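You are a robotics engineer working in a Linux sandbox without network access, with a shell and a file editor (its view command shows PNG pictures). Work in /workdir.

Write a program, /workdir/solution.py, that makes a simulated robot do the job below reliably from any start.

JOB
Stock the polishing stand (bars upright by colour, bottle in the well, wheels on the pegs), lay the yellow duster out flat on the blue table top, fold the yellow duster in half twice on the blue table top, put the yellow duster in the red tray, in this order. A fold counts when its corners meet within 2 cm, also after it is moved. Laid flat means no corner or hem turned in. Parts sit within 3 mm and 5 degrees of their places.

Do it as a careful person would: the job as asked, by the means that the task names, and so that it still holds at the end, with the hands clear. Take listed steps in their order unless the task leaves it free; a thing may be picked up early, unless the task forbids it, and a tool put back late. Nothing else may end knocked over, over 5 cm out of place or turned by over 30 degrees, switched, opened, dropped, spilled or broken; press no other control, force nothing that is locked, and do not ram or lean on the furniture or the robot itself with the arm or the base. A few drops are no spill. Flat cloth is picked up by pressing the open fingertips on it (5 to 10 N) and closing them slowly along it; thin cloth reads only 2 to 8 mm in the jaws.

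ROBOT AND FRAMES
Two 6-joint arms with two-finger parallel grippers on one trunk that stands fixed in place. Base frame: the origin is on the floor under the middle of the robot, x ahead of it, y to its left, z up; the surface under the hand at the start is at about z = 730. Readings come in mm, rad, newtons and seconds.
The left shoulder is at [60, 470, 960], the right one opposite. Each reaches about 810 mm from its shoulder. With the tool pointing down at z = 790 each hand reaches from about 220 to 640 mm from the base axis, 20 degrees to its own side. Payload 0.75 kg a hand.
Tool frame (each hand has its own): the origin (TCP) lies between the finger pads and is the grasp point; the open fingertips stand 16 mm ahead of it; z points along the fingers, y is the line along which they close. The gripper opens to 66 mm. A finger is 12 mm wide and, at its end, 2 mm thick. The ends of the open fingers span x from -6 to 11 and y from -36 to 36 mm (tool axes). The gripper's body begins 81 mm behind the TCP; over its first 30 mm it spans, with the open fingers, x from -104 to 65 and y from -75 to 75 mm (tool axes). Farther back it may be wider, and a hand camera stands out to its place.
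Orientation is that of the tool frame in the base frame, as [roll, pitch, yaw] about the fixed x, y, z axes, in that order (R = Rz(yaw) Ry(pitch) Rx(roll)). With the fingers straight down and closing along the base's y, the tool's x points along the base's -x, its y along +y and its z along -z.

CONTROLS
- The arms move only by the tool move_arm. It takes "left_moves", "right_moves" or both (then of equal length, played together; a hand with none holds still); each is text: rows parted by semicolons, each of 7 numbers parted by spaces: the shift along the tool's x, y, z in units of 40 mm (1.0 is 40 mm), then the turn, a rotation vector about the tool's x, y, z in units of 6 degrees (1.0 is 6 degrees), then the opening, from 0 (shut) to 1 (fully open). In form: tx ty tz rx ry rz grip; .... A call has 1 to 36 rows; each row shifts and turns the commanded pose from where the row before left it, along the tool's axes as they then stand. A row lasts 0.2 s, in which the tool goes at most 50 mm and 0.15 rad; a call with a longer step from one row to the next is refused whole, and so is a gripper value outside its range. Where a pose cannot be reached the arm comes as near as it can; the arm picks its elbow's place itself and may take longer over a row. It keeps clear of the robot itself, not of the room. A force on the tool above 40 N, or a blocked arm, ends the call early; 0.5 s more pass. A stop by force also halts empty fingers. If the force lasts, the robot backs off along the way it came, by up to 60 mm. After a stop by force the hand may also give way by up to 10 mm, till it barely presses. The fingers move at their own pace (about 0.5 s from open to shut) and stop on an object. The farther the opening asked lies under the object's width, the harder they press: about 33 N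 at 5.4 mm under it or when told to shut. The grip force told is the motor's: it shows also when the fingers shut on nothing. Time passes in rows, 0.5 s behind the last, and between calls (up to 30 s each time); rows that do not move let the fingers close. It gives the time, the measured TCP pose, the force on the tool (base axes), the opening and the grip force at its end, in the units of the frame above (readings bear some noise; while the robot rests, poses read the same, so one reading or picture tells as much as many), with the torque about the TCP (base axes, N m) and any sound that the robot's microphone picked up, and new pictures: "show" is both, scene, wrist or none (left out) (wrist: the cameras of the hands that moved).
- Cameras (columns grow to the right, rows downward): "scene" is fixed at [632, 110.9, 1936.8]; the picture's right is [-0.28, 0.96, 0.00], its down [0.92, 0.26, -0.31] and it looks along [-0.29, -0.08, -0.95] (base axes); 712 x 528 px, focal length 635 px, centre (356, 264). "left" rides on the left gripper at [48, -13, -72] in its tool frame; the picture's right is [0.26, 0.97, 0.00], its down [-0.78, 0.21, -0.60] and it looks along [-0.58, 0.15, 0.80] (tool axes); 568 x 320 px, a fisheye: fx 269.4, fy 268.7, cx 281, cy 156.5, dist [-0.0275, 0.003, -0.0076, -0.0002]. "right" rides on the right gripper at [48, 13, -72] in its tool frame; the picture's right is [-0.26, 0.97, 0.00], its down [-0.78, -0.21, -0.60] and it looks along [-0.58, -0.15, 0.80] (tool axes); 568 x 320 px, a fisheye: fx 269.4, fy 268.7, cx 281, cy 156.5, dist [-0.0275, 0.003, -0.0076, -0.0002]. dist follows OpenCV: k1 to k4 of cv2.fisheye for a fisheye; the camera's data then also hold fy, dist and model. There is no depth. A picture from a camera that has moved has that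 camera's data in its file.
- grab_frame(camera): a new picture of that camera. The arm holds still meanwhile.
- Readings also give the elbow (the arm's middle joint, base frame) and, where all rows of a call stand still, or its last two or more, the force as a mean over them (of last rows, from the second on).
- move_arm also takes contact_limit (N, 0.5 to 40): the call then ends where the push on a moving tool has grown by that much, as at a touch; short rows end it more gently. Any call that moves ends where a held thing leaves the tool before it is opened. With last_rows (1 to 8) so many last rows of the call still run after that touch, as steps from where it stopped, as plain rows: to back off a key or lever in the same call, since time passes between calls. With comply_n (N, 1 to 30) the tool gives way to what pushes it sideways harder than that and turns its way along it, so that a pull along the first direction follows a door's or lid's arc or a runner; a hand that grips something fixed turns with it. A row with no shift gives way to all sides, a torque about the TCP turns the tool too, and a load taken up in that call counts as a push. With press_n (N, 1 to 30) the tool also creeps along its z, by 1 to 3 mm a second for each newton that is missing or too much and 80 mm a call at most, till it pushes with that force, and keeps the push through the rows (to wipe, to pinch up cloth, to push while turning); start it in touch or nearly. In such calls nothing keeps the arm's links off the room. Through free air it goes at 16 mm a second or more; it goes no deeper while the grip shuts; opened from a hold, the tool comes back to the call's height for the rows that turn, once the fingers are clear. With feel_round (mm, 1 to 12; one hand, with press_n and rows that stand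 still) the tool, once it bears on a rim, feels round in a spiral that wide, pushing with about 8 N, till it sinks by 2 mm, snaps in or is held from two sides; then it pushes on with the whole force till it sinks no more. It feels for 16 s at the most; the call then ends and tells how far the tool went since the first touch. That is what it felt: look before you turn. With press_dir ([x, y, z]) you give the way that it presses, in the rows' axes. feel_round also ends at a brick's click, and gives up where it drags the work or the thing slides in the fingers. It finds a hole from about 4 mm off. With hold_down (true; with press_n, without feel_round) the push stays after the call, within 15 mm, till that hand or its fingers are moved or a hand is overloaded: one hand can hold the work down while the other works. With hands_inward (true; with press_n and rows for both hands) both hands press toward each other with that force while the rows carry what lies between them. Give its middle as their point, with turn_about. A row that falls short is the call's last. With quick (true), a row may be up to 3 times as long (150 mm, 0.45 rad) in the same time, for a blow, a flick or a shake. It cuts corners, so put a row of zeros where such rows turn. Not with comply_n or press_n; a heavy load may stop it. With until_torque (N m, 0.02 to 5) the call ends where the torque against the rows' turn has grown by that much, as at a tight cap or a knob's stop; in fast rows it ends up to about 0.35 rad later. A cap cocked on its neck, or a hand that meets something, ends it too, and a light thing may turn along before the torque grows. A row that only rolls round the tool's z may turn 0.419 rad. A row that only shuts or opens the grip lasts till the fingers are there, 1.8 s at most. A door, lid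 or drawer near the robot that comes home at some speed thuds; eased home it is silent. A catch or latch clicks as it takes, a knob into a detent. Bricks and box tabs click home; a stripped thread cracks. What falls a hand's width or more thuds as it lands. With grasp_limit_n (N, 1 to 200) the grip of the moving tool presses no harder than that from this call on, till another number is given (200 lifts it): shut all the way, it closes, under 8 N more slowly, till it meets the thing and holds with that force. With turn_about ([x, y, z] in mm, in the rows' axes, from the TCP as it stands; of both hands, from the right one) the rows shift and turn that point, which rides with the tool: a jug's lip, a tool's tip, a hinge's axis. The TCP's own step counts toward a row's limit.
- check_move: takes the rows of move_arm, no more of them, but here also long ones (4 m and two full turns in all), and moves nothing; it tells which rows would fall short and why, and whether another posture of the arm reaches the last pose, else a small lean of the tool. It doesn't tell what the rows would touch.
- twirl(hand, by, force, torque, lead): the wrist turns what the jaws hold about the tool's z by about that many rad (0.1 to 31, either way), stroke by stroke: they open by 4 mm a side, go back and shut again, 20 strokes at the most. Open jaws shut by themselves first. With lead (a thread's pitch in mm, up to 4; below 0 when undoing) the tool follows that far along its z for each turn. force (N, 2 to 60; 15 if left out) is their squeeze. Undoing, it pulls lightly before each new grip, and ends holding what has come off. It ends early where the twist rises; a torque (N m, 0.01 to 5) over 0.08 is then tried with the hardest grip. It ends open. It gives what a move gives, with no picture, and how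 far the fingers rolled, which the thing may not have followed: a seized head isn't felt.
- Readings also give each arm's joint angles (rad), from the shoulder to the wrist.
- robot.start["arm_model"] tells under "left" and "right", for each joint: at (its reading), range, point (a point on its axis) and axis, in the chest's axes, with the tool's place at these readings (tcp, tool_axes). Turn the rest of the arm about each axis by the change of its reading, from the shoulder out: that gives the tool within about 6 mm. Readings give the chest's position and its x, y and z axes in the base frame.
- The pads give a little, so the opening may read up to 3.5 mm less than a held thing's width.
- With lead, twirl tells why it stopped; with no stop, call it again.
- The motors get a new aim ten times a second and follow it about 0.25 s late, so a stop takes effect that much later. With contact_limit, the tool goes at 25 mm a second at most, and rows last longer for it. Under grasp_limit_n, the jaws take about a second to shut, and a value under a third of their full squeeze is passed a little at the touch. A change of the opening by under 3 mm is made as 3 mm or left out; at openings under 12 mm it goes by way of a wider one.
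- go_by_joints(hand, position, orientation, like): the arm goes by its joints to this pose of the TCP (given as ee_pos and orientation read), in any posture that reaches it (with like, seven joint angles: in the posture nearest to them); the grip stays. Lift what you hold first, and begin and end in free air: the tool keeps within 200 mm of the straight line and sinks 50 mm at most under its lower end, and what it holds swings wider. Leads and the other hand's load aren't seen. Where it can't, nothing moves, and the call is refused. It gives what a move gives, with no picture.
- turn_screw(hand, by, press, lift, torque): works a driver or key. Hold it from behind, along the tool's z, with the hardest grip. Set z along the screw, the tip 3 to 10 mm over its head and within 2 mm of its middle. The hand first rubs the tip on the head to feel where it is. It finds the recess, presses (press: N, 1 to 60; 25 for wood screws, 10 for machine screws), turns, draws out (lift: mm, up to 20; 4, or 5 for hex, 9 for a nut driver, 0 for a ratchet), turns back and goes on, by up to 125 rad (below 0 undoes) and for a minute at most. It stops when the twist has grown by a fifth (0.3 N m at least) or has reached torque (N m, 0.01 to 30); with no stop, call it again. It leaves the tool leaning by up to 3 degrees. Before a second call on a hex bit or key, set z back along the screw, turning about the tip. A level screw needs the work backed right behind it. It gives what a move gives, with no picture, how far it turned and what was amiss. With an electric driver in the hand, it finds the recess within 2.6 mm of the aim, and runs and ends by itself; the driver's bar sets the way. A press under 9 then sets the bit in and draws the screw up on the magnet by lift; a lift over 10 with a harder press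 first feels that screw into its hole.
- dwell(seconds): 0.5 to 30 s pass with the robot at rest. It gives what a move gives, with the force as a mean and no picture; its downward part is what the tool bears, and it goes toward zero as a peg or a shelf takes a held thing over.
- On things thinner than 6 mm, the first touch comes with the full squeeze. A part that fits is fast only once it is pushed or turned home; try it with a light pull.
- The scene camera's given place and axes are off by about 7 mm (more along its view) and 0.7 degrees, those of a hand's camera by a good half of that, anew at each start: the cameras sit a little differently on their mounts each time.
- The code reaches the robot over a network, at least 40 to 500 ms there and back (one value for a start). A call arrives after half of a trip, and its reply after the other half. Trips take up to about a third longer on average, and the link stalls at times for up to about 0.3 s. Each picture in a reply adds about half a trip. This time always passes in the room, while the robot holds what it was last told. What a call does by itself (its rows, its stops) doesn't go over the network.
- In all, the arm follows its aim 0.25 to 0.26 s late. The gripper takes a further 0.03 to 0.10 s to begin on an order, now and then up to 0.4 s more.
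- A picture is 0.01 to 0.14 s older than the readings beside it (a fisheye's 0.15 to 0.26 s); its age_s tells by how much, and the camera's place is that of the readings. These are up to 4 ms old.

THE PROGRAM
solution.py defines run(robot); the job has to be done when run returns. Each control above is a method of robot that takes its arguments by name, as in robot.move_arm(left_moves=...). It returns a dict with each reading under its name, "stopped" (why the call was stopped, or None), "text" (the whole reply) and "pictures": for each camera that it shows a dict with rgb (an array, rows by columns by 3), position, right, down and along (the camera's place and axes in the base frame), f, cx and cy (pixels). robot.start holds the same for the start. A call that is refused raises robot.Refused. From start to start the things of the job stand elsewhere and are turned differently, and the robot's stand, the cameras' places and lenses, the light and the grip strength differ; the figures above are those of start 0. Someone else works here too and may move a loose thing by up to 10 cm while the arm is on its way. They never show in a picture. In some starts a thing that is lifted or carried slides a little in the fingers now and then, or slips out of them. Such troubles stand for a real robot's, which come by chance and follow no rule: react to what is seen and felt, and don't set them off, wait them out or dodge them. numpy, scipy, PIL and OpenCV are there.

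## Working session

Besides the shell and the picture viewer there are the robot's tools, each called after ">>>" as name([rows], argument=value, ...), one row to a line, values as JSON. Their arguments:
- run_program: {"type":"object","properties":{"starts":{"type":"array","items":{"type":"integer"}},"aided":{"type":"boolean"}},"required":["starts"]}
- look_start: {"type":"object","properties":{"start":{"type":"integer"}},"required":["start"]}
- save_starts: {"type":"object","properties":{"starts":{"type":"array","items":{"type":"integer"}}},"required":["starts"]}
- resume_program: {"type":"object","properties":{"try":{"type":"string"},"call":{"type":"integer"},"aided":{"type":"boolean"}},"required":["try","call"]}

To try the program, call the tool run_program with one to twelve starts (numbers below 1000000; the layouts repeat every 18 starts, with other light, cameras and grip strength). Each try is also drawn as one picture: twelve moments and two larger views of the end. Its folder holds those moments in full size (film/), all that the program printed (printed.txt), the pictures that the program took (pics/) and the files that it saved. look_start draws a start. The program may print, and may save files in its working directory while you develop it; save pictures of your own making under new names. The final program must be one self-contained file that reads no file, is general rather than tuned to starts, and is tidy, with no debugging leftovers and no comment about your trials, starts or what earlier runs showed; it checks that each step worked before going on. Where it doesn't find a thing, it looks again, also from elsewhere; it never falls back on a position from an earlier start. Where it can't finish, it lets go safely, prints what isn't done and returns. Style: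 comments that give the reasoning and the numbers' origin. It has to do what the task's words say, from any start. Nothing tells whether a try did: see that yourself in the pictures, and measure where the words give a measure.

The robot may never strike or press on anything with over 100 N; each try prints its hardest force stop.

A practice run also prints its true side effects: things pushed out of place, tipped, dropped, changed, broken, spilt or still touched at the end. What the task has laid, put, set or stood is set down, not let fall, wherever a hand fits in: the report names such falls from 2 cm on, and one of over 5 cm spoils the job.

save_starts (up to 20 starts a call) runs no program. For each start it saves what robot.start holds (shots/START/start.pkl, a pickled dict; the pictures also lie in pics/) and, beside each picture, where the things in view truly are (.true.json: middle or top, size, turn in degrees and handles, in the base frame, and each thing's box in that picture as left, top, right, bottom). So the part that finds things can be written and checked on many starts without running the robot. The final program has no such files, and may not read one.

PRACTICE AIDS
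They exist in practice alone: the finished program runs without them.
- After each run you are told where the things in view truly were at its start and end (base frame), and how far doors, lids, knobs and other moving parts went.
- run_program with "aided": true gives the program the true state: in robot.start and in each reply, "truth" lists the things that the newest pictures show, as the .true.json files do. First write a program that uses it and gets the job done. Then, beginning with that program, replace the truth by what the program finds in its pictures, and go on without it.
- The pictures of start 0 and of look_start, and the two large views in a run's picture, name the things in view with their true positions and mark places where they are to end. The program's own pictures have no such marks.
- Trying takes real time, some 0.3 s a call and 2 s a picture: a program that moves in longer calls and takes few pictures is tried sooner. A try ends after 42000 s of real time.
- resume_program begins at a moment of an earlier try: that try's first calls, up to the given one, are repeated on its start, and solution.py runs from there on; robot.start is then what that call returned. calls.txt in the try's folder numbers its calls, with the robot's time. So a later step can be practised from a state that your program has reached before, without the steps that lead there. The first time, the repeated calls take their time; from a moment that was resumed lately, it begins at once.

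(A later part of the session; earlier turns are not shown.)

```bash
cd /workdir/dev && cat > t102.py <<'E'
from off import *
ims=[];labels=[]
for s,a,b in ((126,275,279),(128,346,351),(129,364,368),(132,282,286),(134,331,335),(138,335,339)):
    d='/workdir/runs/164_start%d/'%s; sc,wv=load(d+'v%03d.pkl'%a),load(d+'v%03d.pkl'%b)
    im=wv.rgb.astype(float); im=cv2.resize((im*230/np.percentile(im,99)).clip(0,255).astype(np.uint8),None,fx=2,fy=2,interpolation=cv2.INTER_CUBIC)
    for h,col in ((1,(255,0,0)),(11,(0,255,0)),(21,(255,0,255))):
        c=cloth_in(load(d+'v%03d.pkl'%a),h); P=np.c_[c.outline,np.full(len(c.outline),730.+h)]; P=P[P[:,1]>P[:,1].max()-14]
        for q in wv.project(P[::2])*2: cv2.circle(im,tuple(q.astype(int).tolist()),1,col,-1)
    ims.append(np.ascontiguousarray(im[60:640,260:760])); labels.append(str(s)); print(s,sc.pose.p.round(),wv.pose.p.round()-P.mean(0).round())
show(ims,3,0.85,labels)
E
python3 t102.py
```

```text
126 [ 526.  -95. 2294.] [-29.  47.  77.]
128 [ 510.  323. 1928.] [-40.  42.  81.]
129 [ 604.  109. 2284.] [-39.  48.  78.]
132 [ 394. -171. 1917.] [-38.  56.  85.]
134 [ 541.  246. 1961.] [-29.  45.  75.]
138 [ 389.  -51. 2290.] [-33.  39.  76.]
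```

View /workdir/v/a.png

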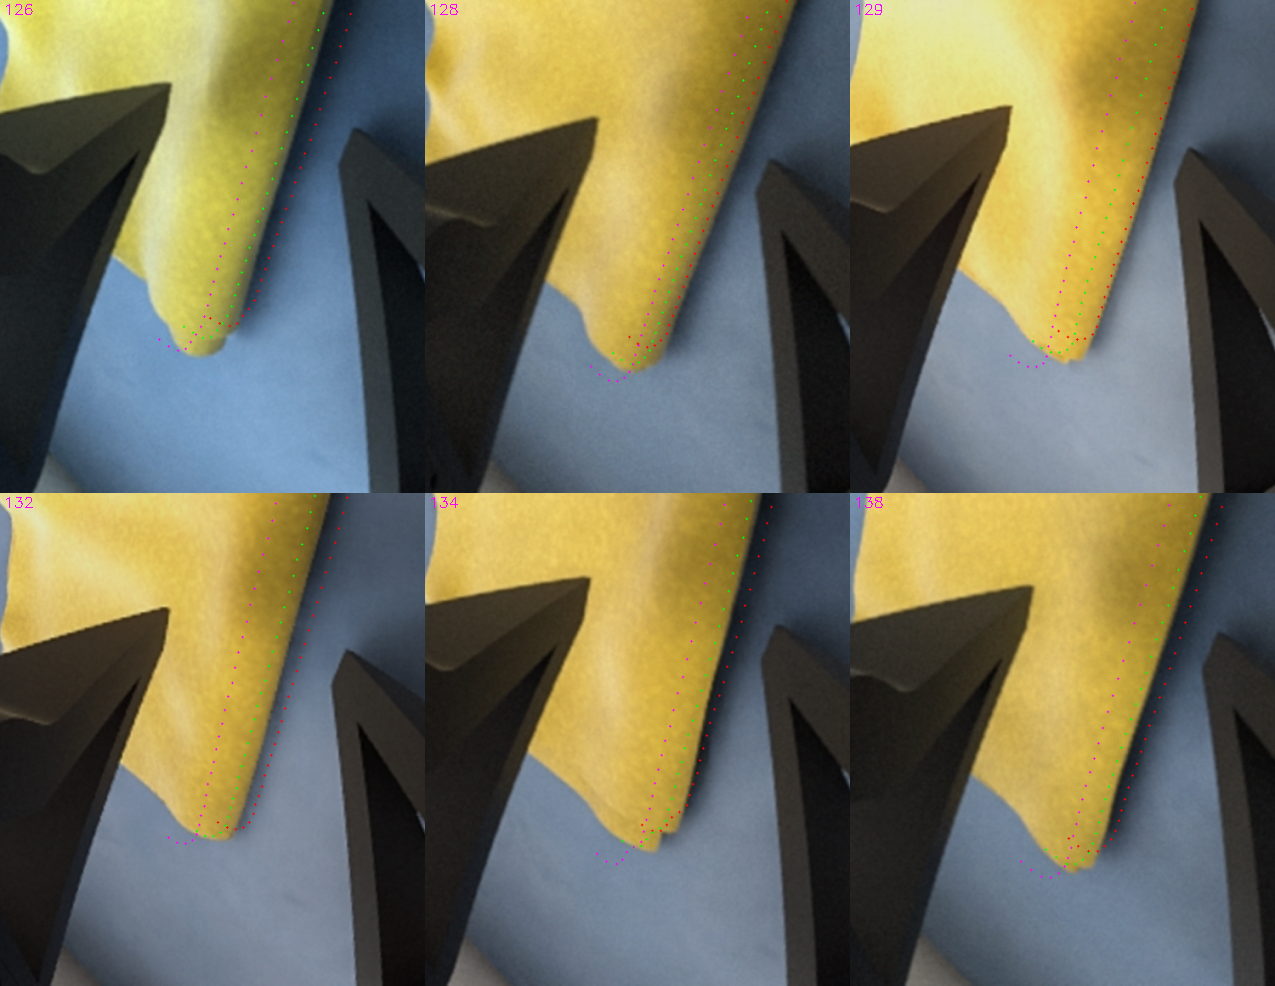

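```bash
cd /workdir/sim
cat > r3.py <<'E'
"""scoop variants on the model"""
from r2 import *
def packet(k,over):
    r,P=strip(k,'163_start121/ck230.pkl'); f='st/pk%d_%d.pkl'%(k,over); lib.K['over']=over
    if not os.path.exists(f):
        with contextlib.redirect_stdout(io.StringIO()): r.w.fold_second(r.w.duster())
        r.park(); r.s.row({},0.4); pickle.dump(r.s.save(),open(f,'wb'))
    r.s.load(pickle.load(open(f,'rb'))); r.s.row({},0.1); return r,P
def vert(r,a,b): return r.s.X()[norm(r.F[:,:2]-(a,b)).argmin()]
def lay(r): return [round(float(vert(r,*q)[1]-vert(r,-146,-146)[1])) for q in ((146,-146),(146,146),(-146,146))]
def heights(r): return [round(float(vert(r,-73,b)[2])) for b in (-24.3,0,24.3,48.6)]
if __name__=='__main__':
    film=[]
    for k in eval(sys.argv[1]):
        for over in eval(sys.argv[2]):
            r,P=packet(k,over); print(k,over,P['c'],P['mut'],heights(r),lay(r),round(time.time()-T0),flush=True)
E
(timeout 280 python3 r3.py "[0,5,8]" "[0,6,12]" > a.txt 2>&1 &) ; timeout 280 python3 r3.py "[3,6,11]" "[0,6,12]" > b.txt 2>&1; sleep 3; cat a.txt b.txt
```

```text
0 0 13 0.77 [1, 1, 14, 9] [-3, -3, 53] 8
0 6 13 0.77 [1, 3, 15, 10] [-4, -4, 51] 16
0 12 13 0.77 [1, 4, 15, 10] [-4, -4, 51] 25
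5 0 15 0.83 [1, 1, 23, 23] [-2, 18, 21] 32
5 6 15 0.83 [1, 2, 12, 8] [-2, -2, 3] 40
5 12 15 0.83 [1, 2, 13, 9] [-3, 23, 4] 48
8 0 17 0.66 [1, 1, 15, 11] [-3, -2, 7] 56
8 6 17 0.66 [1, 2, 15, 11] [-3, -2, 6] 66
8 12 17 0.66 [1, 2, 15, 11] [-3, -3, 5] 75
3 0 14 0.58 [1, 1, 14, 10] [-4, -1, 5] 9
3 6 14 0.58 [1, 2, 13, 9] [-4, -2, 5] 19
3 12 14 0.58 [1, 2, 13, 9] [-4, -2, 5] 28
6 0 16 0.74 [1, 1, 14, 10] [-3, -3, 6] 37
6 6 16 0.74 [1, 2, 15, 11] [-4, -4, 6] 43
6 12 16 0.74 [1, 2, 15, 10] [-4, -4, 5] 51
11 0 18 0.59 [1, 2, 15, 12] [-4, -1, 6] 58
11 6 18 0.59 [1, 2, 15, 12] [-4, -2, 6] 66
11 12 18 0.59 [1, 3, 15, 12] [-4, -3, 5] 75
```

```bash
cd /workdir/dev && cat > t103.py <<'E'
from off import *
for s,ns in ((126,(279,281,283)),(128,(351,353,355)),(132,(286,288,290,299,301,303,311,313,315)),(134,(335,337,339)),(138,(339,341,343))):
    for n in ns:
        d=pickle.load(open('/workdir/runs/164_start%d/v%03d.pkl'%(s,n),'rb')); t=[t for t in d['truth'] if t['name']=='yellow duster'][0]; c=np.array(t['own_corners']); p,R,w=d['hands']['left']; lo=min((p+R@(3.4,sd*w/2,16) for sd in (1,-1)),key=lambda q:q[2])
        print(s,n,c[c[:,2].argmin()][:2],'tip',(lo-(0,0,730)).round(1),{k:v for k,v in t.items() if k not in ('name','own_corners','box')})
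E
python3 t103.py | cut -c1-260; python3 crop.py 6 1 150,370,20,250 164_start132:286,288,290 164_start126:279,281,283 164_start134:335,337,339 164_start138:339,341,343
```

```text
126 279 [473.  13.] tip [398.2 155.1   4.6] {'centre': [403.0, 72.0, 736.0], 'corners': [[324.0, 139.0, 744.0], [337.0, 0.0, 744.0], [476.0, -4.0, 738.0], [474.0, 144.0, 734.0]], 'top_z': 757.0, 'lies_open': 0.26}
126 281 [474.  12.] tip [400.7 125.5   2.9] {'centre': [403.0, 68.0, 738.0], 'corners': [[328.0, 137.0, 743.0], [337.0, -2.0, 744.0], [476.0, -6.0, 738.0], [470.0, 140.0, 733.0]], 'top_z': 758.0, 'lies_open': 0.25}
126 283 [469.  20.] tip [400.3 122.7   8.2] {'centre': [401.0, 78.0, 739.0], 'corners': [[332.0, 142.0, 732.0], [333.0, 12.0, 745.0], [470.0, 3.0, 738.0], [466.0, 142.0, 748.0]], 'top_z': 760.0, 'lies_open': 0.23}
128 351 [442.  66.] tip [374.3 207.1   4.4] {'centre': [380.0, 123.0, 735.0], 'corners': [[301.0, 193.0, 732.0], [321.0, 38.0, 731.0], [456.0, 47.0, 744.0], [450.0, 195.0, 732.0]], 'top_z': 751.0, 'lies_open': 0.28}
128 353 [443.  52.] tip [377.4 178.    4.5] {'centre': [380.0, 109.0, 735.0], 'corners': [[303.0, 180.0, 733.0], [321.0, 24.0, 731.0], [456.0, 33.0, 744.0], [449.0, 181.0, 732.0]], 'top_z': 750.0, 'lies_open': 0.28}
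128 355 [443.  47.] tip [376.2 175.    7. ] {'centre': [380.0, 107.0, 735.0], 'corners': [[302.0, 172.0, 731.0], [318.0, 23.0, 735.0], [459.0, 37.0, 745.0], [446.0, 180.0, 745.0]], 'top_z': 754.0, 'lies_open': 0.27}
132 286 [440.  62.] tip [373.3 220.3   5. ] {'centre': [370.0, 132.0, 735.0], 'corners': [[292.0, 204.0, 731.0], [294.0, 58.0, 732.0], [440.0, 60.0, 734.0], [437.0, 211.0, 731.0]], 'top_z': 755.0, 'lies_open': 0.27}
132 288 [440.  61.] tip [373.4 193.4   3.5] {'centre': [370.0, 130.0, 735.0], 'corners': [[294.0, 203.0, 731.0], [293.0, 57.0, 732.0], [440.0, 58.0, 734.0], [441.0, 204.0, 733.0]], 'top_z': 754.0, 'lies_open': 0.27}
132 290 [439.  55.] tip [374.4 187.9   7.1] {'centre': [370.0, 125.0, 735.0], 'corners': [[295.0, 199.0, 731.0], [293.0, 53.0, 732.0], [440.0, 52.0, 734.0], [439.0, 202.0, 732.0]], 'top_z': 754.0, 'lies_open': 0.26}
132 299 [439.  55.] tip [375.6 211.3   3.4] {'centre': [370.0, 125.0, 735.0], 'corners': [[295.0, 199.0, 731.0], [293.0, 53.0, 732.0], [440.0, 52.0, 734.0], [439.0, 202.0, 732.0]], 'top_z': 754.0, 'lies_open': 0.26}
132 301 [439.  52.] tip [375.5 184.4   4.3] {'centre': [370.0, 122.0, 735.0], 'corners': [[296.0, 197.0, 731.0], [293.0, 50.0, 732.0], [440.0, 49.0, 734.0], [438.0, 199.0, 732.0]], 'top_z': 754.0, 'lies_open': 0.27}
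132 303 [439.  45.] tip [377.6 178.9   7.2] {'centre': [371.0, 117.0, 735.0], 'corners': [[296.0, 192.0, 731.0], [292.0, 45.0, 732.0], [439.0, 43.0, 734.0], [440.0, 193.0, 732.0]], 'top_z': 754.0, 'lies_open': 0.26}
132 311 [439.  45.] tip [375.9 202.8   4. ] {'centre': [371.0, 117.0, 735.0], 'corners': [[296.0, 192.0, 731.0], [292.0, 45.0, 732.0], [439.0, 43.0, 734.0], [440.0, 193.0, 732.0]], 'top_z': 754.0, 'lies_open': 0.26}
132 313 [439.  43.] tip [376.6 177.3   3.3] {'centre': [371.0, 115.0, 735.0], 'corners': [[292.0, 44.0, 732.0], [439.0, 41.0, 734.0], [443.0, 187.0, 733.0], [297.0, 191.0, 731.0]], 'top_z': 754.0, 'lies_open': 0.26}
132 315 [438.  36.] tip [377.3 169.7   8.2] {'centre': [371.0, 109.0, 734.0], 'corners': [[291.0, 40.0, 732.0], [438.0, 34.0, 734.0], [442.0, 184.0, 732.0], [298.0, 186.0, 731.0]], 'top_z': 754.0, 'lies_open': 0.26}
134 335 [465. 104.] tip [405.6 255.9   5.1] {'centre': [406.0, 170.0, 736.0], 'corners': [[334.0, 241.0, 748.0], [328.0, 104.0, 744.0], [480.0, 95.0, 734.0], [482.0, 243.0, 735.0]], 'top_z': 755.0, 'lies_open': 0.27}
134 337 [466. 100.] tip [404.8 228.9   3. ] {'centre': [405.0, 166.0, 736.0], 'corners': [[334.0, 237.0, 747.0], [328.0, 100.0, 744.0], [480.0, 92.0, 734.0], [480.0, 240.0, 735.0]], 'top_z': 756.0, 'lies_open': 0.26}
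134 339 [465.  96.] tip [405.5 225.4   5. ] {'centre': [406.0, 163.0, 736.0], 'corners': [[327.0, 97.0, 744.0], [480.0, 87.0, 734.0], [481.0, 236.0, 735.0], [334.0, 236.0, 744.0]], 'top_z': 757.0, 'lies_open': 0.26}
138 339 [450. -38.] tip [365.  112.6   4.2] {'centre': [381.0, 27.0, 734.0], 'corners': [[301.0, 97.0, 740.0], [309.0, -51.0, 737.0], [455.0, -43.0, 741.0], [451.0, 104.0, 741.0]], 'top_z': 746.0, 'lies_open': 0.26}
138 341 [450. -43.] tip [368.3  85.1   1.8] {'centre': [381.0, 21.0, 734.0], 'corners': [[303.0, 91.0, 740.0], [310.0, -57.0, 736.0], [456.0, -48.0, 741.0], [450.0, 98.0, 741.0]], 'top_z': 751.0, 'lies_open': 0.26}
138 343 [451. -47.] tip [369.6  83.9   4.1] {'centre': [382.0, 20.0, 734.0], 'corners': [[304.0, 91.0, 737.0], [308.0, -53.0, 738.0], [456.0, -51.0, 742.0], [451.0, 96.0, 739.0]], 'top_z': 750.0, 'lies_open': 0.25}
```

View /workdir/v/a.png

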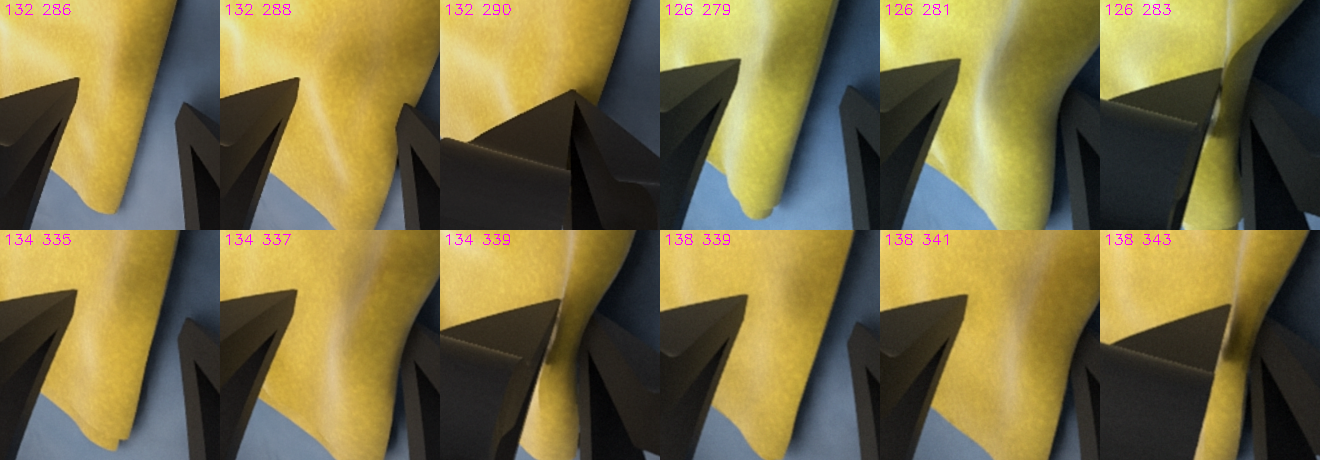

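```bash
cd /workdir/sim && sed -i "s/mu=round(g.uniform(.55,.9),2); P=dict(c=\[13,14,15,16,17,18\]\[k\/\/2%6\],yld=85,mut=mu,muc=mu/mu=round(g.uniform(.55,.9),2)+.5*(k>11); P=dict(c=[13,14,15,16,17,18,16,18,20,22,24,26][k\/\/2],yld=85,mut=mu,muc=mu/" r1.py && (timeout 280 python3 r3.py "[12,16,20]" "[-4,4,12]" > a.txt 2>&1 &) ; timeout 280 python3 r3.py "[15,19,23]" "[-4,4,12]" > b.txt 2>&1; sleep 3; cat a.txt b.txt
```

```text
12 -4 16 1.1400000000000001 [1, 1, 13, 35] [-5, -17, 130] 9
12 4 16 1.1400000000000001 [1, 1, 17, 39] [-1, -2, 160] 19
12 12 16 1.1400000000000001 [1, 1, 18, 39] [-2, -3, 158] 27
16 -4 20 1.25 [1, 4, 16, 11] [-2, -3, 4] 36
16 4 20 1.25 [1, 5, 16, 11] [-3, -3, 4] 43
16 12 20 1.25 [1, 5, 15, 11] [-3, -3, 3] 53
20 -4 24 1.15 [1, 4, 18, 15] [-3, -1, 6] 62
20 4 24 1.15 [1, 6, 18, 14] [-3, -2, 5] 70
20 12 24 1.15 [1, 7, 19, 15] [-3, -3, 4] 79
15 -4 18 1.29 [1, 3, 12, 9] [-2, -2, 2] 10
15 4 18 1.29 [1, 2, 12, 8] [-3, -3, 3] 21
15 12 18 1.29 [1, 3, 11, 8] [-3, -3, 2] 31
19 -4 22 1.2 [1, 3, 16, 13] [-2, 0, 7] 41
19 4 22 1.2 [1, 3, 15, 12] [-3, -2, 5] 51
19 12 22 1.2 [1, 5, 16, 12] [-3, -3, 4] 57
23 -4 26 1.29 [1, 5, 20, 17] [-2, 1, 7] 65
23 4 26 1.29 [1, 7, 17, 13] [-4, -2, 4] 75
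23 12 26 1.29 [1, 7, 19, 16] [-3, -1, 4] 83
```

```bash
cd /workdir/sim && cat > r4.py <<'E'
from r3 import *
def wp(name):
    """(inside, z, width, pitch) of the lower tip for each row"""
    if name=='V0': return [(-10,3,40,38)]+[(d,3,40,38) for d in (-4,2,8,14,19)]+[(19,3+2*(w<14),w,38) for w in (31,22,13,0,0)]
    if name[0]=='D':
        u,p=map(int,name[1:].split('_')); return [(u-max(w,7)*np.cos(p*DEG),2.5+2*(w<13),w,p) for w in (44,38,32,27,22,17,13,0,0)]
def trial(k,over,name,muf,film):
    r,P=packet(k,over); w=r.w; a=w.left; r.s.P['muf']=muf; M=vert(r,-73,0); y0=M[1]+2; l0=lay(r); h0=heights(r)
    pose=lambda d,z,wd,p: gaping(tips_at(np.array([M[0],y0-d,730+z]),0,-8*DEG,-p*DEG),max(wd,7))
    W=wp(name); r.fly(a,pose(*W[0]).raised(20),opening=W[0][2]); fr=[]
    for q in W: r.play({a:[pose(*q)]},{a:[q[2]]}); fr.append(section(r,y0))
    p,R,_=r.s.hand('left'); dep=[round(float(((vert(r,-73,b)-p)@R)[2]*-1+16)) for b in (-24.3,0,24.3)]; l1=lay(r); wd=a.width
    if wd:
        P0=a.pose; r.play({a:[P0.moved(np.array([0,y,z])) for y,z in ((3,8),(8,20),(15,32),(28,40),(42,40),(54,28),(62,14),(64,6))]}); fr.append(section(r,y0+64)); r.play({a:[a.pose]*2},{a:24})
    r.park(); r.s.row({},0.3); fr.append(section(r,y0+64*(wd>0)))
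    print(k,over,name,muf,h0,l0,'jaws',wd,'depths',dep,l1,lay(r),flush=True); film+=[fr[i] for i in (0,3,5,7,-2,-1)]
if __name__=='__main__':
    film=[]
    for k,over in eval(sys.argv[1]):
        for name in sys.argv[2].split(','):
            for muf in eval(sys.argv[3]): trial(k,over,name,muf,film)
    show(film,6,0.85,out='/workdir/v/%s.png'%sys.argv[4])
E
(timeout 280 python3 r4.py "[(20,12)]" V0,D19_42,D24_45 "[.6,1.]" a > a.txt 2>&1 &) ; timeout 280 python3 r4.py "[(20,-4)]" V0,D19_42,D24_45 "[.6,1.]" b > b.txt 2>&1; sleep 3; cat a.txt b.txt
```

```text
20 12 V0 0.6 [1, 7, 19, 15] [-3, -3, 4] jaws 6.2 depths [-6, 18, 1] [-3, -5, 1] [-3, -5, 3]
20 12 V0 1.0 [1, 7, 19, 15] [-3, -3, 4] jaws 4.9 depths [-6, 16, 4] [-3, -3, 2] [-3, -4, 3]
20 12 D19_42 0.6 [1, 7, 19, 15] [-3, -3, 4] jaws 6.2 depths [-11, 10, -3] [-3, -4, 3] [-3, -4, 3]
20 12 D19_42 1.0 [1, 7, 19, 15] [-3, -3, 4] jaws 6.2 depths [-11, 9, -3] [-3, -4, 3] [-3, -4, 3]
20 12 D24_45 0.6 [1, 7, 19, 15] [-3, -3, 4] jaws 6.2 depths [-6, 14, -1] [-3, -4, 3] [-3, -4, 3]
20 12 D24_45 1.0 [1, 7, 19, 15] [-3, -3, 4] jaws 6.2 depths [-6, 14, -1] [-3, -4, 3] [-3, -4, 3]
20 -4 V0 0.6 [1, 5, 19, 15] [-3, -1, 6] jaws 4.9 depths [-5, 15, 6] [-3, -1, 4] [-3, -2, 5]
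20 -4 V0 1.0 [1, 5, 19, 15] [-3, -1, 6] jaws 3.6 depths [-6, 14, 10] [-2, 0, 14] [-3, 0, 12]
20 -4 D19_42 0.6 [1, 5, 19, 15] [-3, -1, 6] jaws 6.2 depths [-9, 8, -2] [-3, -2, 5] [-3, -2, 5]
20 -4 D19_42 1.0 [1, 5, 19, 15] [-3, -1, 6] jaws 6.2 depths [-10, 8, -1] [-3, -1, 5] [-3, -2, 5]
20 -4 D24_45 0.6 [1, 5, 19, 15] [-3, -1, 6] jaws 6.2 depths [-6, 14, 0] [-3, -2, 5] [-3, -3, 5]
20 -4 D24_45 1.0 [1, 5, 19, 15] [-3, -1, 6] jaws 6.2 depths [-6, 14, 1] [-3, -2, 6] [-3, -3, 5]
```

View /workdir/v/a.png

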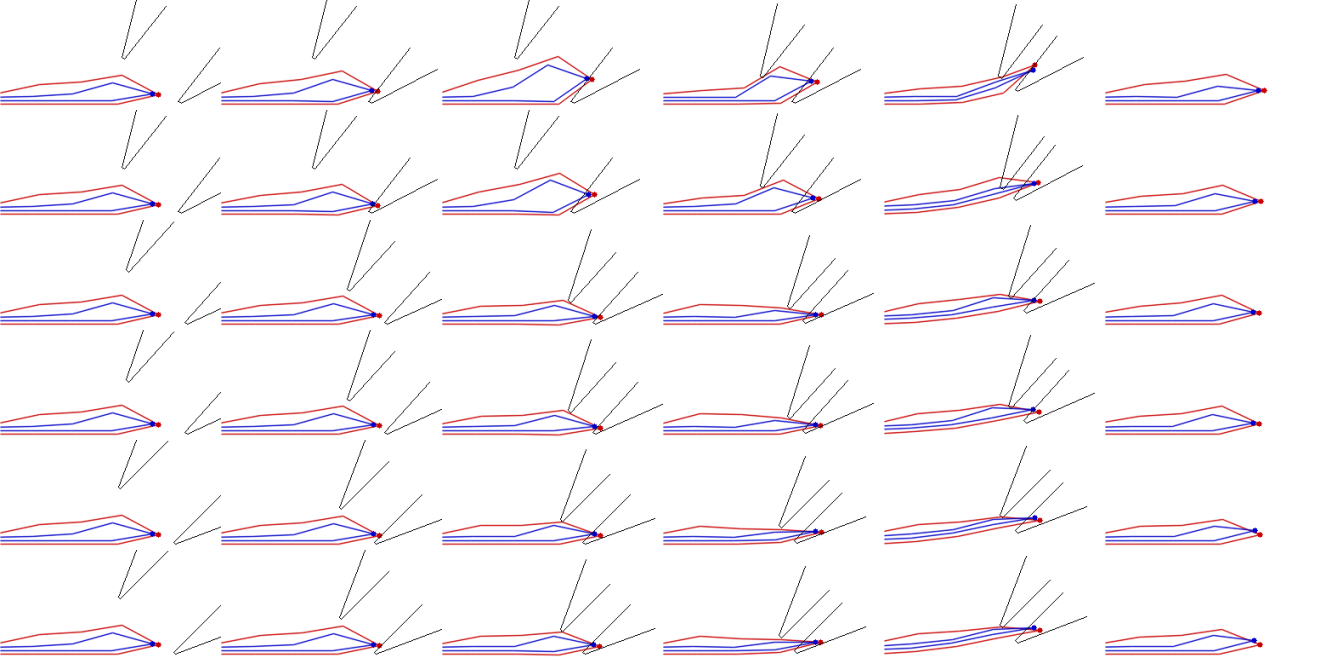

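```bash
cd /workdir/sim && sed -i "s/u,p=map(int,name\[1:\].split('_')); return \[(u-max(w,7)\*np.cos(p\*DEG),2.5+2/u,p,z=map(float,name[1:].split('_')); return [(u-max(w,7)*np.cos(p*DEG),z+2/" r4.py
(timeout 280 python3 r4.py "[(8,0),(3,12)]" D23_42_1.2,D23_30_.9,D23_42_2.5,D23_42_4,D30_42_2.5 "[1.]" a > a.txt 2>&1 &) ; timeout 280 python3 r4.py "[(16,4),(23,12)]" D23_42_4.5,D16_42_3,D28_42_3,D32_42_3,D23_35_3 "[1.]" b > b.txt 2>&1; sleep 3; cat a.txt b.txt
```

```text
8 0 D23_42_1.2 1.0 [1, 2, 15, 11] [-3, -2, 7] jaws 6.2 depths [-10, 8, -2] [-3, -3, 7] [-4, -3, 6]
8 0 D23_30_.9 1.0 [1, 2, 15, 11] [-3, -2, 7] jaws 4.9 depths [-7, 8, -1] [-4, -3, 3] [-4, -4, 3]
8 0 D23_42_2.5 1.0 [1, 2, 15, 11] [-3, -2, 7] jaws 0 depths [-18, 1, -4] [-3, -2, 6] [-3, -2, 6]
8 0 D23_42_4 1.0 [1, 2, 15, 11] [-3, -2, 7] jaws 0 depths [-15, 1, -4] [-3, -2, 6] [-3, -2, 6]
8 0 D30_42_2.5 1.0 [1, 2, 15, 11] [-3, -2, 7] jaws 0 depths [-18, 1, -4] [-3, -2, 6] [-3, -2, 6]
3 12 D23_42_1.2 1.0 [1, 2, 13, 9] [-4, -2, 5] jaws 6.2 depths [-15, 4, -4] [-5, -4, 7] [-5, -3, 6]
3 12 D23_30_.9 1.0 [1, 2, 13, 9] [-4, -2, 5] jaws 6.2 depths [-9, 3, -2] [-5, -3, 5] [-5, -3, 4]
3 12 D23_42_2.5 1.0 [1, 2, 13, 9] [-4, -2, 5] jaws 0 depths [-18, 1, -7] [-4, -2, 4] [-4, -2, 5]
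3 12 D23_42_4 1.0 [1, 2, 13, 9] [-4, -2, 5] jaws 0 depths [-14, 2, -4] [-4, -2, 5] [-4, -2, 5]
3 12 D30_42_2.5 1.0 [1, 2, 13, 9] [-4, -2, 5] jaws 0 depths [-18, 1, -7] [-4, -2, 4] [-4, -2, 4]
16 4 D23_42_4.5 1.0 [1, 5, 16, 12] [-3, -3, 4] jaws 6.2 depths [-8, 12, -2] [-3, -3, 3] [-3, -3, 3]
16 4 D16_42_3 1.0 [1, 5, 16, 12] [-3, -3, 4] jaws 6.2 depths [-14, 6, -4] [-3, -4, 3] [-3, -4, 3]
16 4 D28_42_3 1.0 [1, 5, 16, 12] [-3, -3, 4] jaws 6.2 depths [-5, 20, 0] [-3, -4, 1] [-3, -4, 0]
16 4 D32_42_3 1.0 [1, 5, 16, 12] [-3, -3, 4] jaws 6.2 depths [-1, 24, 6] [-3, -3, 4] [-3, -4, 3]
16 4 D23_35_3 1.0 [1, 5, 16, 12] [-3, -3, 4] jaws 6.2 depths [-8, 12, -3] [-3, -5, 1] [-3, -5, 2]
23 12 D23_42_4.5 1.0 [1, 7, 20, 17] [-3, -1, 4] jaws 6.2 depths [-7, 12, -1] [-4, -2, 3] [-4, -2, 2]
23 12 D16_42_3 1.0 [1, 7, 20, 17] [-3, -1, 4] jaws 6.2 depths [-12, 6, -2] [-3, -2, 4] [-3, -2, 4]
23 12 D28_42_3 1.0 [1, 7, 20, 17] [-3, -1, 4] jaws 6.2 depths [-5, 20, 2] [-3, -3, 0] [-3, -3, 2]
23 12 D32_42_3 1.0 [1, 7, 20, 17] [-3, -1, 4] jaws 6.2 depths [-1, 24, 7] [-3, -2, 4] [-3, -2, 2]
23 12 D23_35_3 1.0 [1, 7, 20, 17] [-3, -1, 4] jaws 6.2 depths [-6, 9, 0] [-4, -2, 4] [-4, -2, 3]
```

```bash
cd /workdir/dev && cat > t104.py <<'E'
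"""layers after each fold"""
from off import *
import re
for d in sorted(glob.glob('/workdir/runs/%s_*'%sys.argv[1])):
    L=open(d+'/out.txt').read().split('\n'); have=sorted(int(f.split('/v')[-1][:-4]) for f in glob.glob(d+'/v*.pkl')); k=0; done=''
    def C(l):
        n=max(h for h in have if h<=int(l[1:].split()[0])); t=[t for t in pickle.load(open(d+'/v%03d.pkl'%n,'rb'))['truth'] if t['name']=='yellow duster']; return np.array(t[0]['own_corners'])-(0,0,730)
    f=lambda v:','.join('%d'%x for x in v)
    for l in L:
        if 'DOING' in l: done=l.split()[-1]
        if l.endswith('FLAT'):
            k+=1
            if k>int(sys.argv[2]): break
            c=C(l); loc=c[:,:2]-c[:,:2].mean(0); o=[np.argmax(loc@s) for s in ((-1,-1),(1,-1),(1,1),(-1,1))]; c=c[o]
            print('\n'+d.split('start')[-1],done,'L1=%d'%o[0],'z',f(c[:,2]),'d',f([norm(c[0]-c[2]),norm(c[1]-c[3])]),end=' ')
        if re.search('= (fold_first|_ordered)',l): c=C(l)[o]; print('| F1 R',f(c[1]-c[0]),'L',f(c[2]-c[3]),'z4 %d'%c[3,2],end=' ')
        if '= fold_second' in l: c=C(l)[o]; print('| F2',*[f(x) for x in c[1:]-c[0]],'=%d'%norm(c[:,None]-c).max(),end=' ')
E
python3 t104.py 163 2; python3 t104.py 164 1
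```

```text
108 TWLF L1=2 z 1,6,2,1 d 410,411 | F1 R 1,1,6 L 1,2,4 z4 25 | F2 2,1,7 -9,-9,15 -7,-4,17 =19 
109 TWL L1=1 z 1,1,1,1 d 405,412 | F1 R 7,-6,5 L 5,-4,3 z4 33 | F2 6,-6,2 6,-8,8 2,-4,11 =12 
109 TTTTTTTTWI L1=0 z 4,12,3,4 d 412,383 | F1 R -7,17,13 L 7,7,4 z4 27 | F2 -5,15,10 1,-6,21 8,10,19 =24 
110 T!TRWW!WIF!IFILIOL L1=0 z 1,11,2,15 d 408,388 | F1 R -5,6,11 L 16,8,14 z4 18 | F2 -2,8,10 -4,-5,10 -15,19,20 =31 
110 TRWWTW L1=1 z 6,6,10,11 d 389,409 | F1 R 4,-20,9 L 64,-34,14 z4 17 
112 TWIL L1=0 z 1,2,8,1 d 405,412 | F1 R 16,1,5 L 26,9,1 z4 41 | F2 16,1,0 15,-6,0 11,7,6 =16 
112 TTWL L1=2 z 10,1,7,7 d 405,402 | F1 R 4,3,2 L 33,12,9 z4 22 | F2 4,3,0 5,-25,-1 -11,2,23 =39 
113 TTTWWI L1=1 z 2,4,8,1 d 404,415 | F1 R 11,-6,2 L 15,-9,2 z4 36 | F2 10,-6,1 7,-5,3 -4,-5,6 =14 
113 TTTRTTTWWWWTTTLI L1=3 z 4,6,19,4 d 399,413 | F1 R 16,-2,4 L 4,-23,12 z4 33 | F2 16,-2,1 13,-11,0 5,-6,23 =24 
115 TWWLI L1=2 z 2,20,1,4 d 408,399 | F1 R -8,-2,20 L 10,4,9 z4 17 | F2 3,-4,7 -4,-29,3 -16,-20,8 =29 
115 TTTWTTTTWFIWLI L1=0 z 1,10,7,1 d 410,401 | F1 R 0,8,11 L 10,1,16 z4 28 | F2 3,7,7 -4,-6,9 -7,9,13 =17 
116 TWLIF!ILI L1=0 z 1,3,1,1 d 412,407 | F1 R 4,4,3 L 4,9,-1 z4 26 | F2 4,4,2 0,1,5 0,17,5 =17 
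118 TWL!L L1=2 z 1,1,2,1 d 377,407 | F1 R -28,-11,-10 L 27,-17,17 z4 15 
118 TTTW!TWTTTTTRWTWFLILIOIWI L1=0 z 5,15,7,25 d 413,386 | F1 R -4,2,15 L 15,7,30 z4 11 | F2 3,1,11 -7,-5,7 -31,28,26 =49 
120 TTTTWL!LI L1=3 z 1,2,23,16 d 384,410 | F1 R 11,-10,2 L -3,-38,-4 z4 32 | F2 9,-10,0 37,3,0 33,9,20 =39 
120 TTTTWLILI L1=3 z 1,7,3,1 d 388,410 | F1 R 8,-9,6 L 9,-21,4 z4 28 | F2 7,-8,6 11,7,12 6,-7,20 =22 
121 TL L1=3 z 1,1,4,1 d 408,411 | F1 R 8,-5,2 L 7,-2,7 z4 18 | F2 8,-5,2 6,-2,14 3,2,14 =15 
123 TLLL L1=2 z 2,8,1,1 d 405,411 | F1 R 8,-1,8 L 11,7,0 z4 26 | F2 9,-2,3 7,-16,7 4,1,7 =18 
123 TTWTWW!LIFI L1=1 z 9,6,1,1 d 406,401 | F1 R 9,-4,0 L 5,-3,-1 z4 34 | F2 10,-3,0 8,-6,6 1,-3,9 =12 
126 TFLS L1=2 z 1,16,1,1 d 413,410 | F1 R 2,-1,16 L 7,7,5 z4 30 | F2 7,-2,9 3,-17,7 -3,-7,9 =18 
128 TTWILFLIS L1=2 z 10,1,1,1 d 412,406 | F1 R 7,3,4 L 64,8,-9 z4 25 | F2 7,0,2 14,-19,13 8,-12,11 =26 
129 TRLI L1=1 z 3,3,1,34 d 261,144 | F1 R 0,0,0 L 124,111,-33 z4 34 | F2 0,0,0 87,247,-2 -37,136,31 =261 
132 TRWLI L1=2 z 15,3,1,1 d 405,408 | F1 R -2,-3,13 L 10,-1,2 z4 23 | F2 0,-2,3 -3,-3,6 -8,6,7 =12 
134 TWL L1=0 z 1,2,1,1 d 411,401 | F1 R 8,-6,2 L 29,14,5 z4 43 | F2 8,-6,1 15,-9,3 -4,2,5 =22 
137 T!TWWILTWS L1=0 z 6,1,1,5 d 414,407 | F1 R 12,11,0 L 4,7,7 z4 28 
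138 TTTTWILIS L1=2 z 5,1,1,1 d 415,401 | F1 R 0,10,2 L 6,5,4 z4 35 | F2 2,3,0 5,-5,10 -1,4,10 =13 
```

```bash
cd /workdir && cat dev/seq.py | head -30; python3 dev/seq.py 164 | cut -c1-400; cat dev/sv.py | head -30
```

```text
"""seq.py run: the spreading moves with the area after each"""
import sys,glob,re
for d in sorted(glob.glob('/workdir/runs/%s_*'%sys.argv[1]),key=lambda d:int(d.split('start')[-1])):
    out=[];t=open(d+'/out.txt').read()
    for l in t.split('\n'):
        m=re.search(r'RECT \[.*?\] +\[.*?\] ([\d.]+)',l)
        if m: out.append('%d'%round(100*(float(m.group(1))/292)**2))
        m=re.search(r'DOING (\S+)',l)
        if m: out.append(m.group(1)[-1])
        if '] LOST' in l: out.append('!')
        if '] FLAT' in l: out.append(' FLAT')
    print(d.split('start')[-1],''.join(out))
126 29T40F79L101S102 FLAT
127 28T53W!54W88I89L92I95O58
128 31T44T61W100I99L95F73L101I101S102 FLAT
129 29T69R69L100I101 FLAT
132 23T45R44W39L100I100 FLAT!!!!
133 30T57T39W!38W48T57T49T42W73
134 31T50W71L101 FLAT
135 31T44T46T43R42W76L!74W100
137 30T!33T56W77W94I94L69T43W97S101 FLAT53
138 27T39T57T46T41W91I92L100I100S102 FLAT
140 29T47T47W65T43T43T42T32T36T42
142 32T41W44R48W76F73L77F76
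"""python3 dev/sv.py cols res run:num,num|all|tag=a,b ... : top-view crops (scene), true corners marked; tags come from out.txt"""
import sys,re,os; sys.path.insert(0,'/workdir/dev')
from off import *
def topview(v,res=1.2,h=2,marks=True):
    tx,ty=v.d['given']['table'][:2]
    xs=np.arange(190,620,res); ys=np.arange(ty-210,ty+250,res)+float(os.environ.get("DY",0))
    P=np.stack([*np.meshgrid(xs,ys,indexing='ij'),np.full((len(xs),len(ys)),730.+h)],-1)
    px=v.project(P).astype(np.float32)
    im=cv2.remap(v.rgb.astype(np.uint8),px[...,0],px[...,1],cv2.INTER_CUBIC)
    if marks:
        for t in v.truth or []:
            if t['name']=='yellow duster':
                for k,c in enumerate(t['own_corners']):
                    q=v.lift(v.project(np.array(c)),h); u=(int((q[1]-ys[0])/res),int((q[0]-xs[0])/res))
                    cv2.circle(im,u,2,(255,0,255),-1); cv2.putText(im,'%d:%d'%(k,c[2]-730),(u[0]+4,u[1]-3),0,.35,(255,0,255),1)
    return im
if __name__=='__main__':
    ims=[];labels=[]
    for a in sys.argv[3:]:
        run,nums=a.split(':')
        for d in sorted(glob.glob('/workdir/runs/%s'%run) or glob.glob('/workdir/runs/%s*'%run)):
            if nums.startswith('tag='):
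                ns=[int(l[1:].split()[0]) for l in open(d+'/out.txt') if re.search(r'\] (%s)\S* CLOTH'%nums[4:].replace(',','|'),l)]
                have=[int(f[-7:-4]) for f in glob.glob(d+'/v*.pkl')]
                fs=[d+'/v%03d.pkl'%max(h for h in have if h<=n) for n in ns]
            else: fs=sorted(glob.glob(d+'/v*.pkl')) if nums=='all' else [d+'/v%03d.pkl'%int(n) for n in nums.split(',')]
            for f in fs:
                v=load(f); labels.append(d.split('start')[-1]+' '+f[-7:-4]); res=float(sys.argv[2])
                ims.append(topview(v,res) if v.name=='scene' else cv2.resize(img(v),None,fx=460/res/568,fy=460/res/568,interpolation=cv2.INTER_AREA))
    show(ims,int(sys.argv[1]),1,labels)
```

```bash
cd /workdir/dev && cat > sq.py <<'E'
"""sq.py cols res run_startN[:from:to] ... : spreading states with the pinches that followed"""
from sv import *
ims=[];labels=[]; res=float(sys.argv[2]); num=lambda s:[float(x) for x in re.findall(r'-?\d+\.?\d*',s)]
for a in sys.argv[3:]:
    a=a.split(':'); d='/workdir/runs/'+a[0]; blocks=re.split(r'(?=\[\d+ \S+ \S+\] SPREAD\?)',open(d+'/out.txt').read())[1:]
    for b in blocks[int(a[1]) if len(a)>1 else 1:int(a[2]) if len(a)>2 else 99]:
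        b=b.split('] FLAT')[0]; n=int(b[1:].split()[0]); v=load(d+'/v%03d.pkl'%n); im=topview(v,res,marks=False).astype(float); im=np.ascontiguousarray((im*235/np.percentile(im,99)).clip(0,255).astype(np.uint8)); ty=v.d['given']['table'][1]
        U=lambda q:(int((q[1]-ty+210)/res),int((q[0]-190)/res))
        for t in v.truth:
            if t['name']=='yellow duster':
                for k,c in enumerate(t['own_corners']): u=U(v.lift(v.project(np.array(c)),2)); cv2.circle(im,u,2,(255,0,255),-1); cv2.putText(im,'%d:%d'%(k,c[2]-730),(u[0]+3,u[1]-3),0,.3,(200,0,200),1)
        for l in b.split('\n'):
            if '] pressed' in l: cv2.circle(im,U(num(l.split('pressed')[1])),4,(255,0,0) if 'left' in l else (0,130,0),1)
        m=re.search(r'DOING (\S+)',b); ims.append(im); labels.append(a[0].split('start')[1]+' %d '%n+(m.group(1)[-1] if m else '')+'!'*('LOST' in b))
show(ims,int(sys.argv[1]),1,labels)
E
python3 sq.py 8 2.4 164_start133 164_start135 164_start140 164_start142 164_start127 164_start137:1:10
```

```text
(no output)
```

View /workdir/v/a.png

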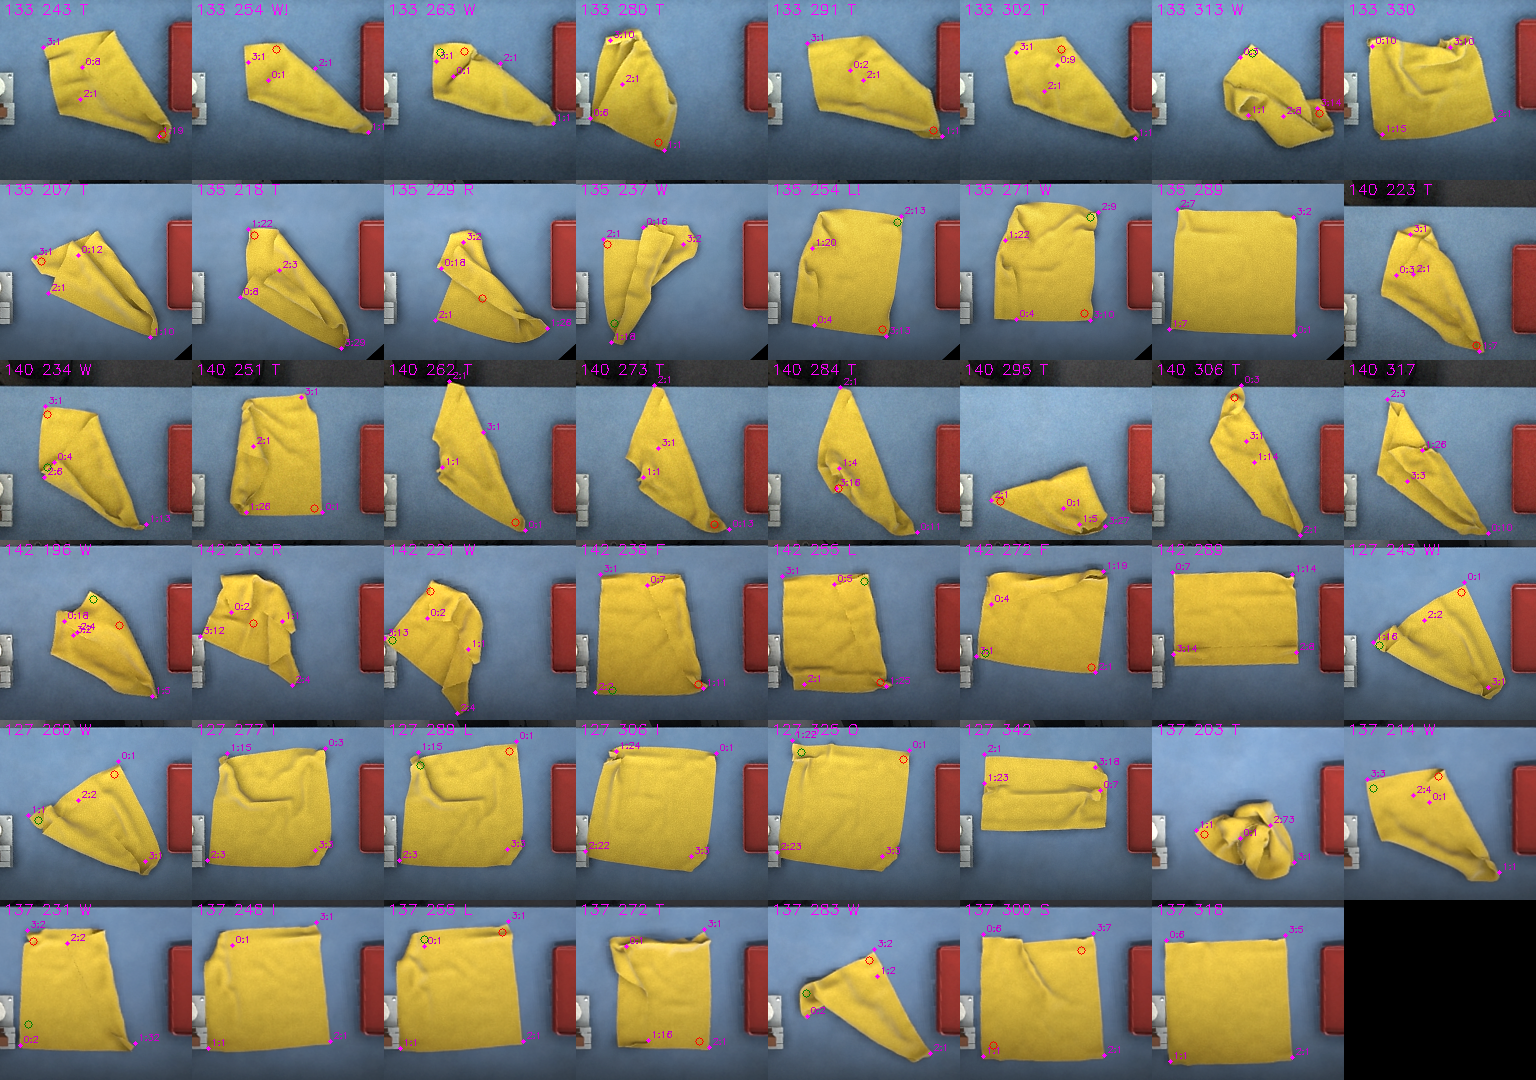

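```bash
cd /workdir/sim && sed -i "s/np.where((I>=NV+32).any(1),s.P\['mut'\]/np.where((I>=NV+32).any(1),s.P.get('mur',s.P['mut'])/" cl.py && cat > r5.py <<'E'
"""fold 1 onto the rim on the model"""
from r1 import *
import os
H=lib.HALF
LAYS={'now':[(155,H+14,25),(155,H-7,25),None,(94,110,25),(61,81,25),(28,48,25),(3,23,25),(0,20,25)],
 'step':[(155,H+14,25),(155,H-7,25),None,(140,120,25),(82,116,25),(52,94,25),(25,62,25),(3,25,25),(0,20,25)],
 'zip':[(155,H+14,25),(155,H-7,45),None,(110,112,50),(70,85,50),(35,52,45),(3,23,30),(0,20,25)],
 'go':[(165,H+14,25),(165,H+4,25),None,(94,110,25),(61,81,25),(28,48,25),(3,23,25),(0,20,25)],
}
def hung(k):
    g=np.random.default_rng(k); mu=round(g.uniform(.6,1.1),2); P=dict(c=round(g.uniform(15,21)),yld=85,mut=mu,muc=mu,mur=round(g.uniform(.35,.8),2),thick=2.2); r=Rig('163_start109/ck249.pkl',**P); w,s=r.w,r.s; r.park()
    F=r.F=s.x0*1000@rot_z(k%2*np.pi/2).T; u=np.abs(F[:,0]); end=np.array([322,w.tray.p[1]-105+24-H+g.uniform(-3,3)]); s.th[:]=0; s.rest=g.normal(0,14*DEG,len(s.rest))
    for a in np.linspace(0,1.5,5): s.setX(np.c_[F[:,0]*np.cos(a),F[:,1],-u*np.sin(a)]); s.bend()
    s.setX(np.c_[np.sign(F[:,0])*np.interp(u,(0,24,48),(0,1.4,3)),F[:,1],-u]+(end[0]+70,end[1]-50,H+26+13)); s.bend(); w.rolls=dict(left=0,right=0)
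    for a,sd in zip(w.arms,(1,-1)):
        q=max(reaching(a,np.r_[end+(70,-50+sd*133),730+H+26],-sd*np.pi/2,0),key=lambda q:min(.1,a.room(q))-.01*abs(1+q.R[2,2])); r.fly(a,q,opening=0); s.put(a.name,q.p-Z,q.R,5.5); s.clamp(a.name); r.held[a.name]=5.5; a.width=3
    s.P['air']=15; s.row({},0.6); s.P['air']=.5; r.end=end; return r,P
def trial(k,name,film):
    r,P=hung(k); w=r.w; r.view=dict(az=75,el=20,scale=1.3,centre=np.r_[r.end+(90,110),85],size=(300,260)); r.every=2 if film is not None else 0
    L=LAYS[name]; i=L.index(None); last=(*((tips(w.left)+tips(w.right))/2),0)
    for part,speed in ((L[:i],15),(L[i+1:],22)):
        S=paced([last,*((*at(r.end+(q[0],q[3] if len(q)>3 else 0),q[1]+q[2]/2),q[2]/266) for q in part)],speed); last=S[-1]; r.film=[]
        with contextlib.redirect_stdout(io.StringIO()): w.bear({a:w.carried(a,[reaching(a,q[:3]+sd*133*np.array((0,np.cos(q[3]),np.sin(q[3]))),-sd*np.pi/2,0) for q in S],0) for a,sd in zip(w.arms,(1,-1))})
    X=r.s.X(); v=lambda a,b:X[norm(r.F[:,:2]-(a,b)).argmin()]; f=lambda d:','.join('%d'%x for x in d)
    if film is not None: film+=r.film[:5]
    return P,'%s R %s L %s'%(name,f(v(146,-146)-v(-146,-146)),f(v(146,146)-v(-146,146)))
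if __name__=='__main__':
    film=[] if len(sys.argv)>3 else None
    for k in eval(sys.argv[1]):
        o=[trial(k,n,film) for n in sys.argv[2].split(',')]; P=o[0][0]; print(k,P['c'],P['mut'],P['mur'],' | '.join(x[1] for x in o),round(time.time()-T0),flush=True)
    if film: show(film,10,.5,out='/workdir/v/%s.png'%sys.argv[3])
E
(timeout 280 python3 r5.py "range(0,16,2)" now a > a.txt 2>&1 &) ; timeout 280 python3 r5.py "range(1,16,2)" now b > b.txt 2>&1; sleep 3; cat a.txt b.txt
```

```text
0 17 0.92 0.37 now R 4,-3,2 L 8,-1,1 3
2 17 0.73 0.72 now R 3,-3,2 L 7,-6,5 8
4 18 1.07 0.79 now R 4,-3,1 L 7,-6,7 12
6 17 0.87 0.52 now R 4,-3,2 L 7,-3,2 15
8 21 0.76 0.49 now R 5,-2,2 L 12,-10,25 20
10 16 1.08 0.72 now R 4,-2,2 L 7,-2,1 24
12 21 0.73 0.44 now R 4,-3,2 L 8,-5,8 28
14 17 1.02 0.67 now R 4,-3,2 L 9,0,20 31
1 21 0.86 0.41 now R 6,0,2 L 4,1,1 4
3 16 0.64 0.71 now R 5,0,2 L 3,0,1 7
5 20 1.0 0.58 now R 4,0,2 L 3,1,2 11
7 20 0.91 0.7 now R 3,0,2 L 4,0,2 15
9 17 1.04 0.62 now R 4,0,2 L 4,0,1 20
11 18 0.66 0.62 now R 4,0,2 L 3,2,3 25
13 20 1.03 0.71 now R 6,0,2 L 3,2,2 30
15 20 0.95 0.5 now R 5,0,2 L 3,2,3 34
```

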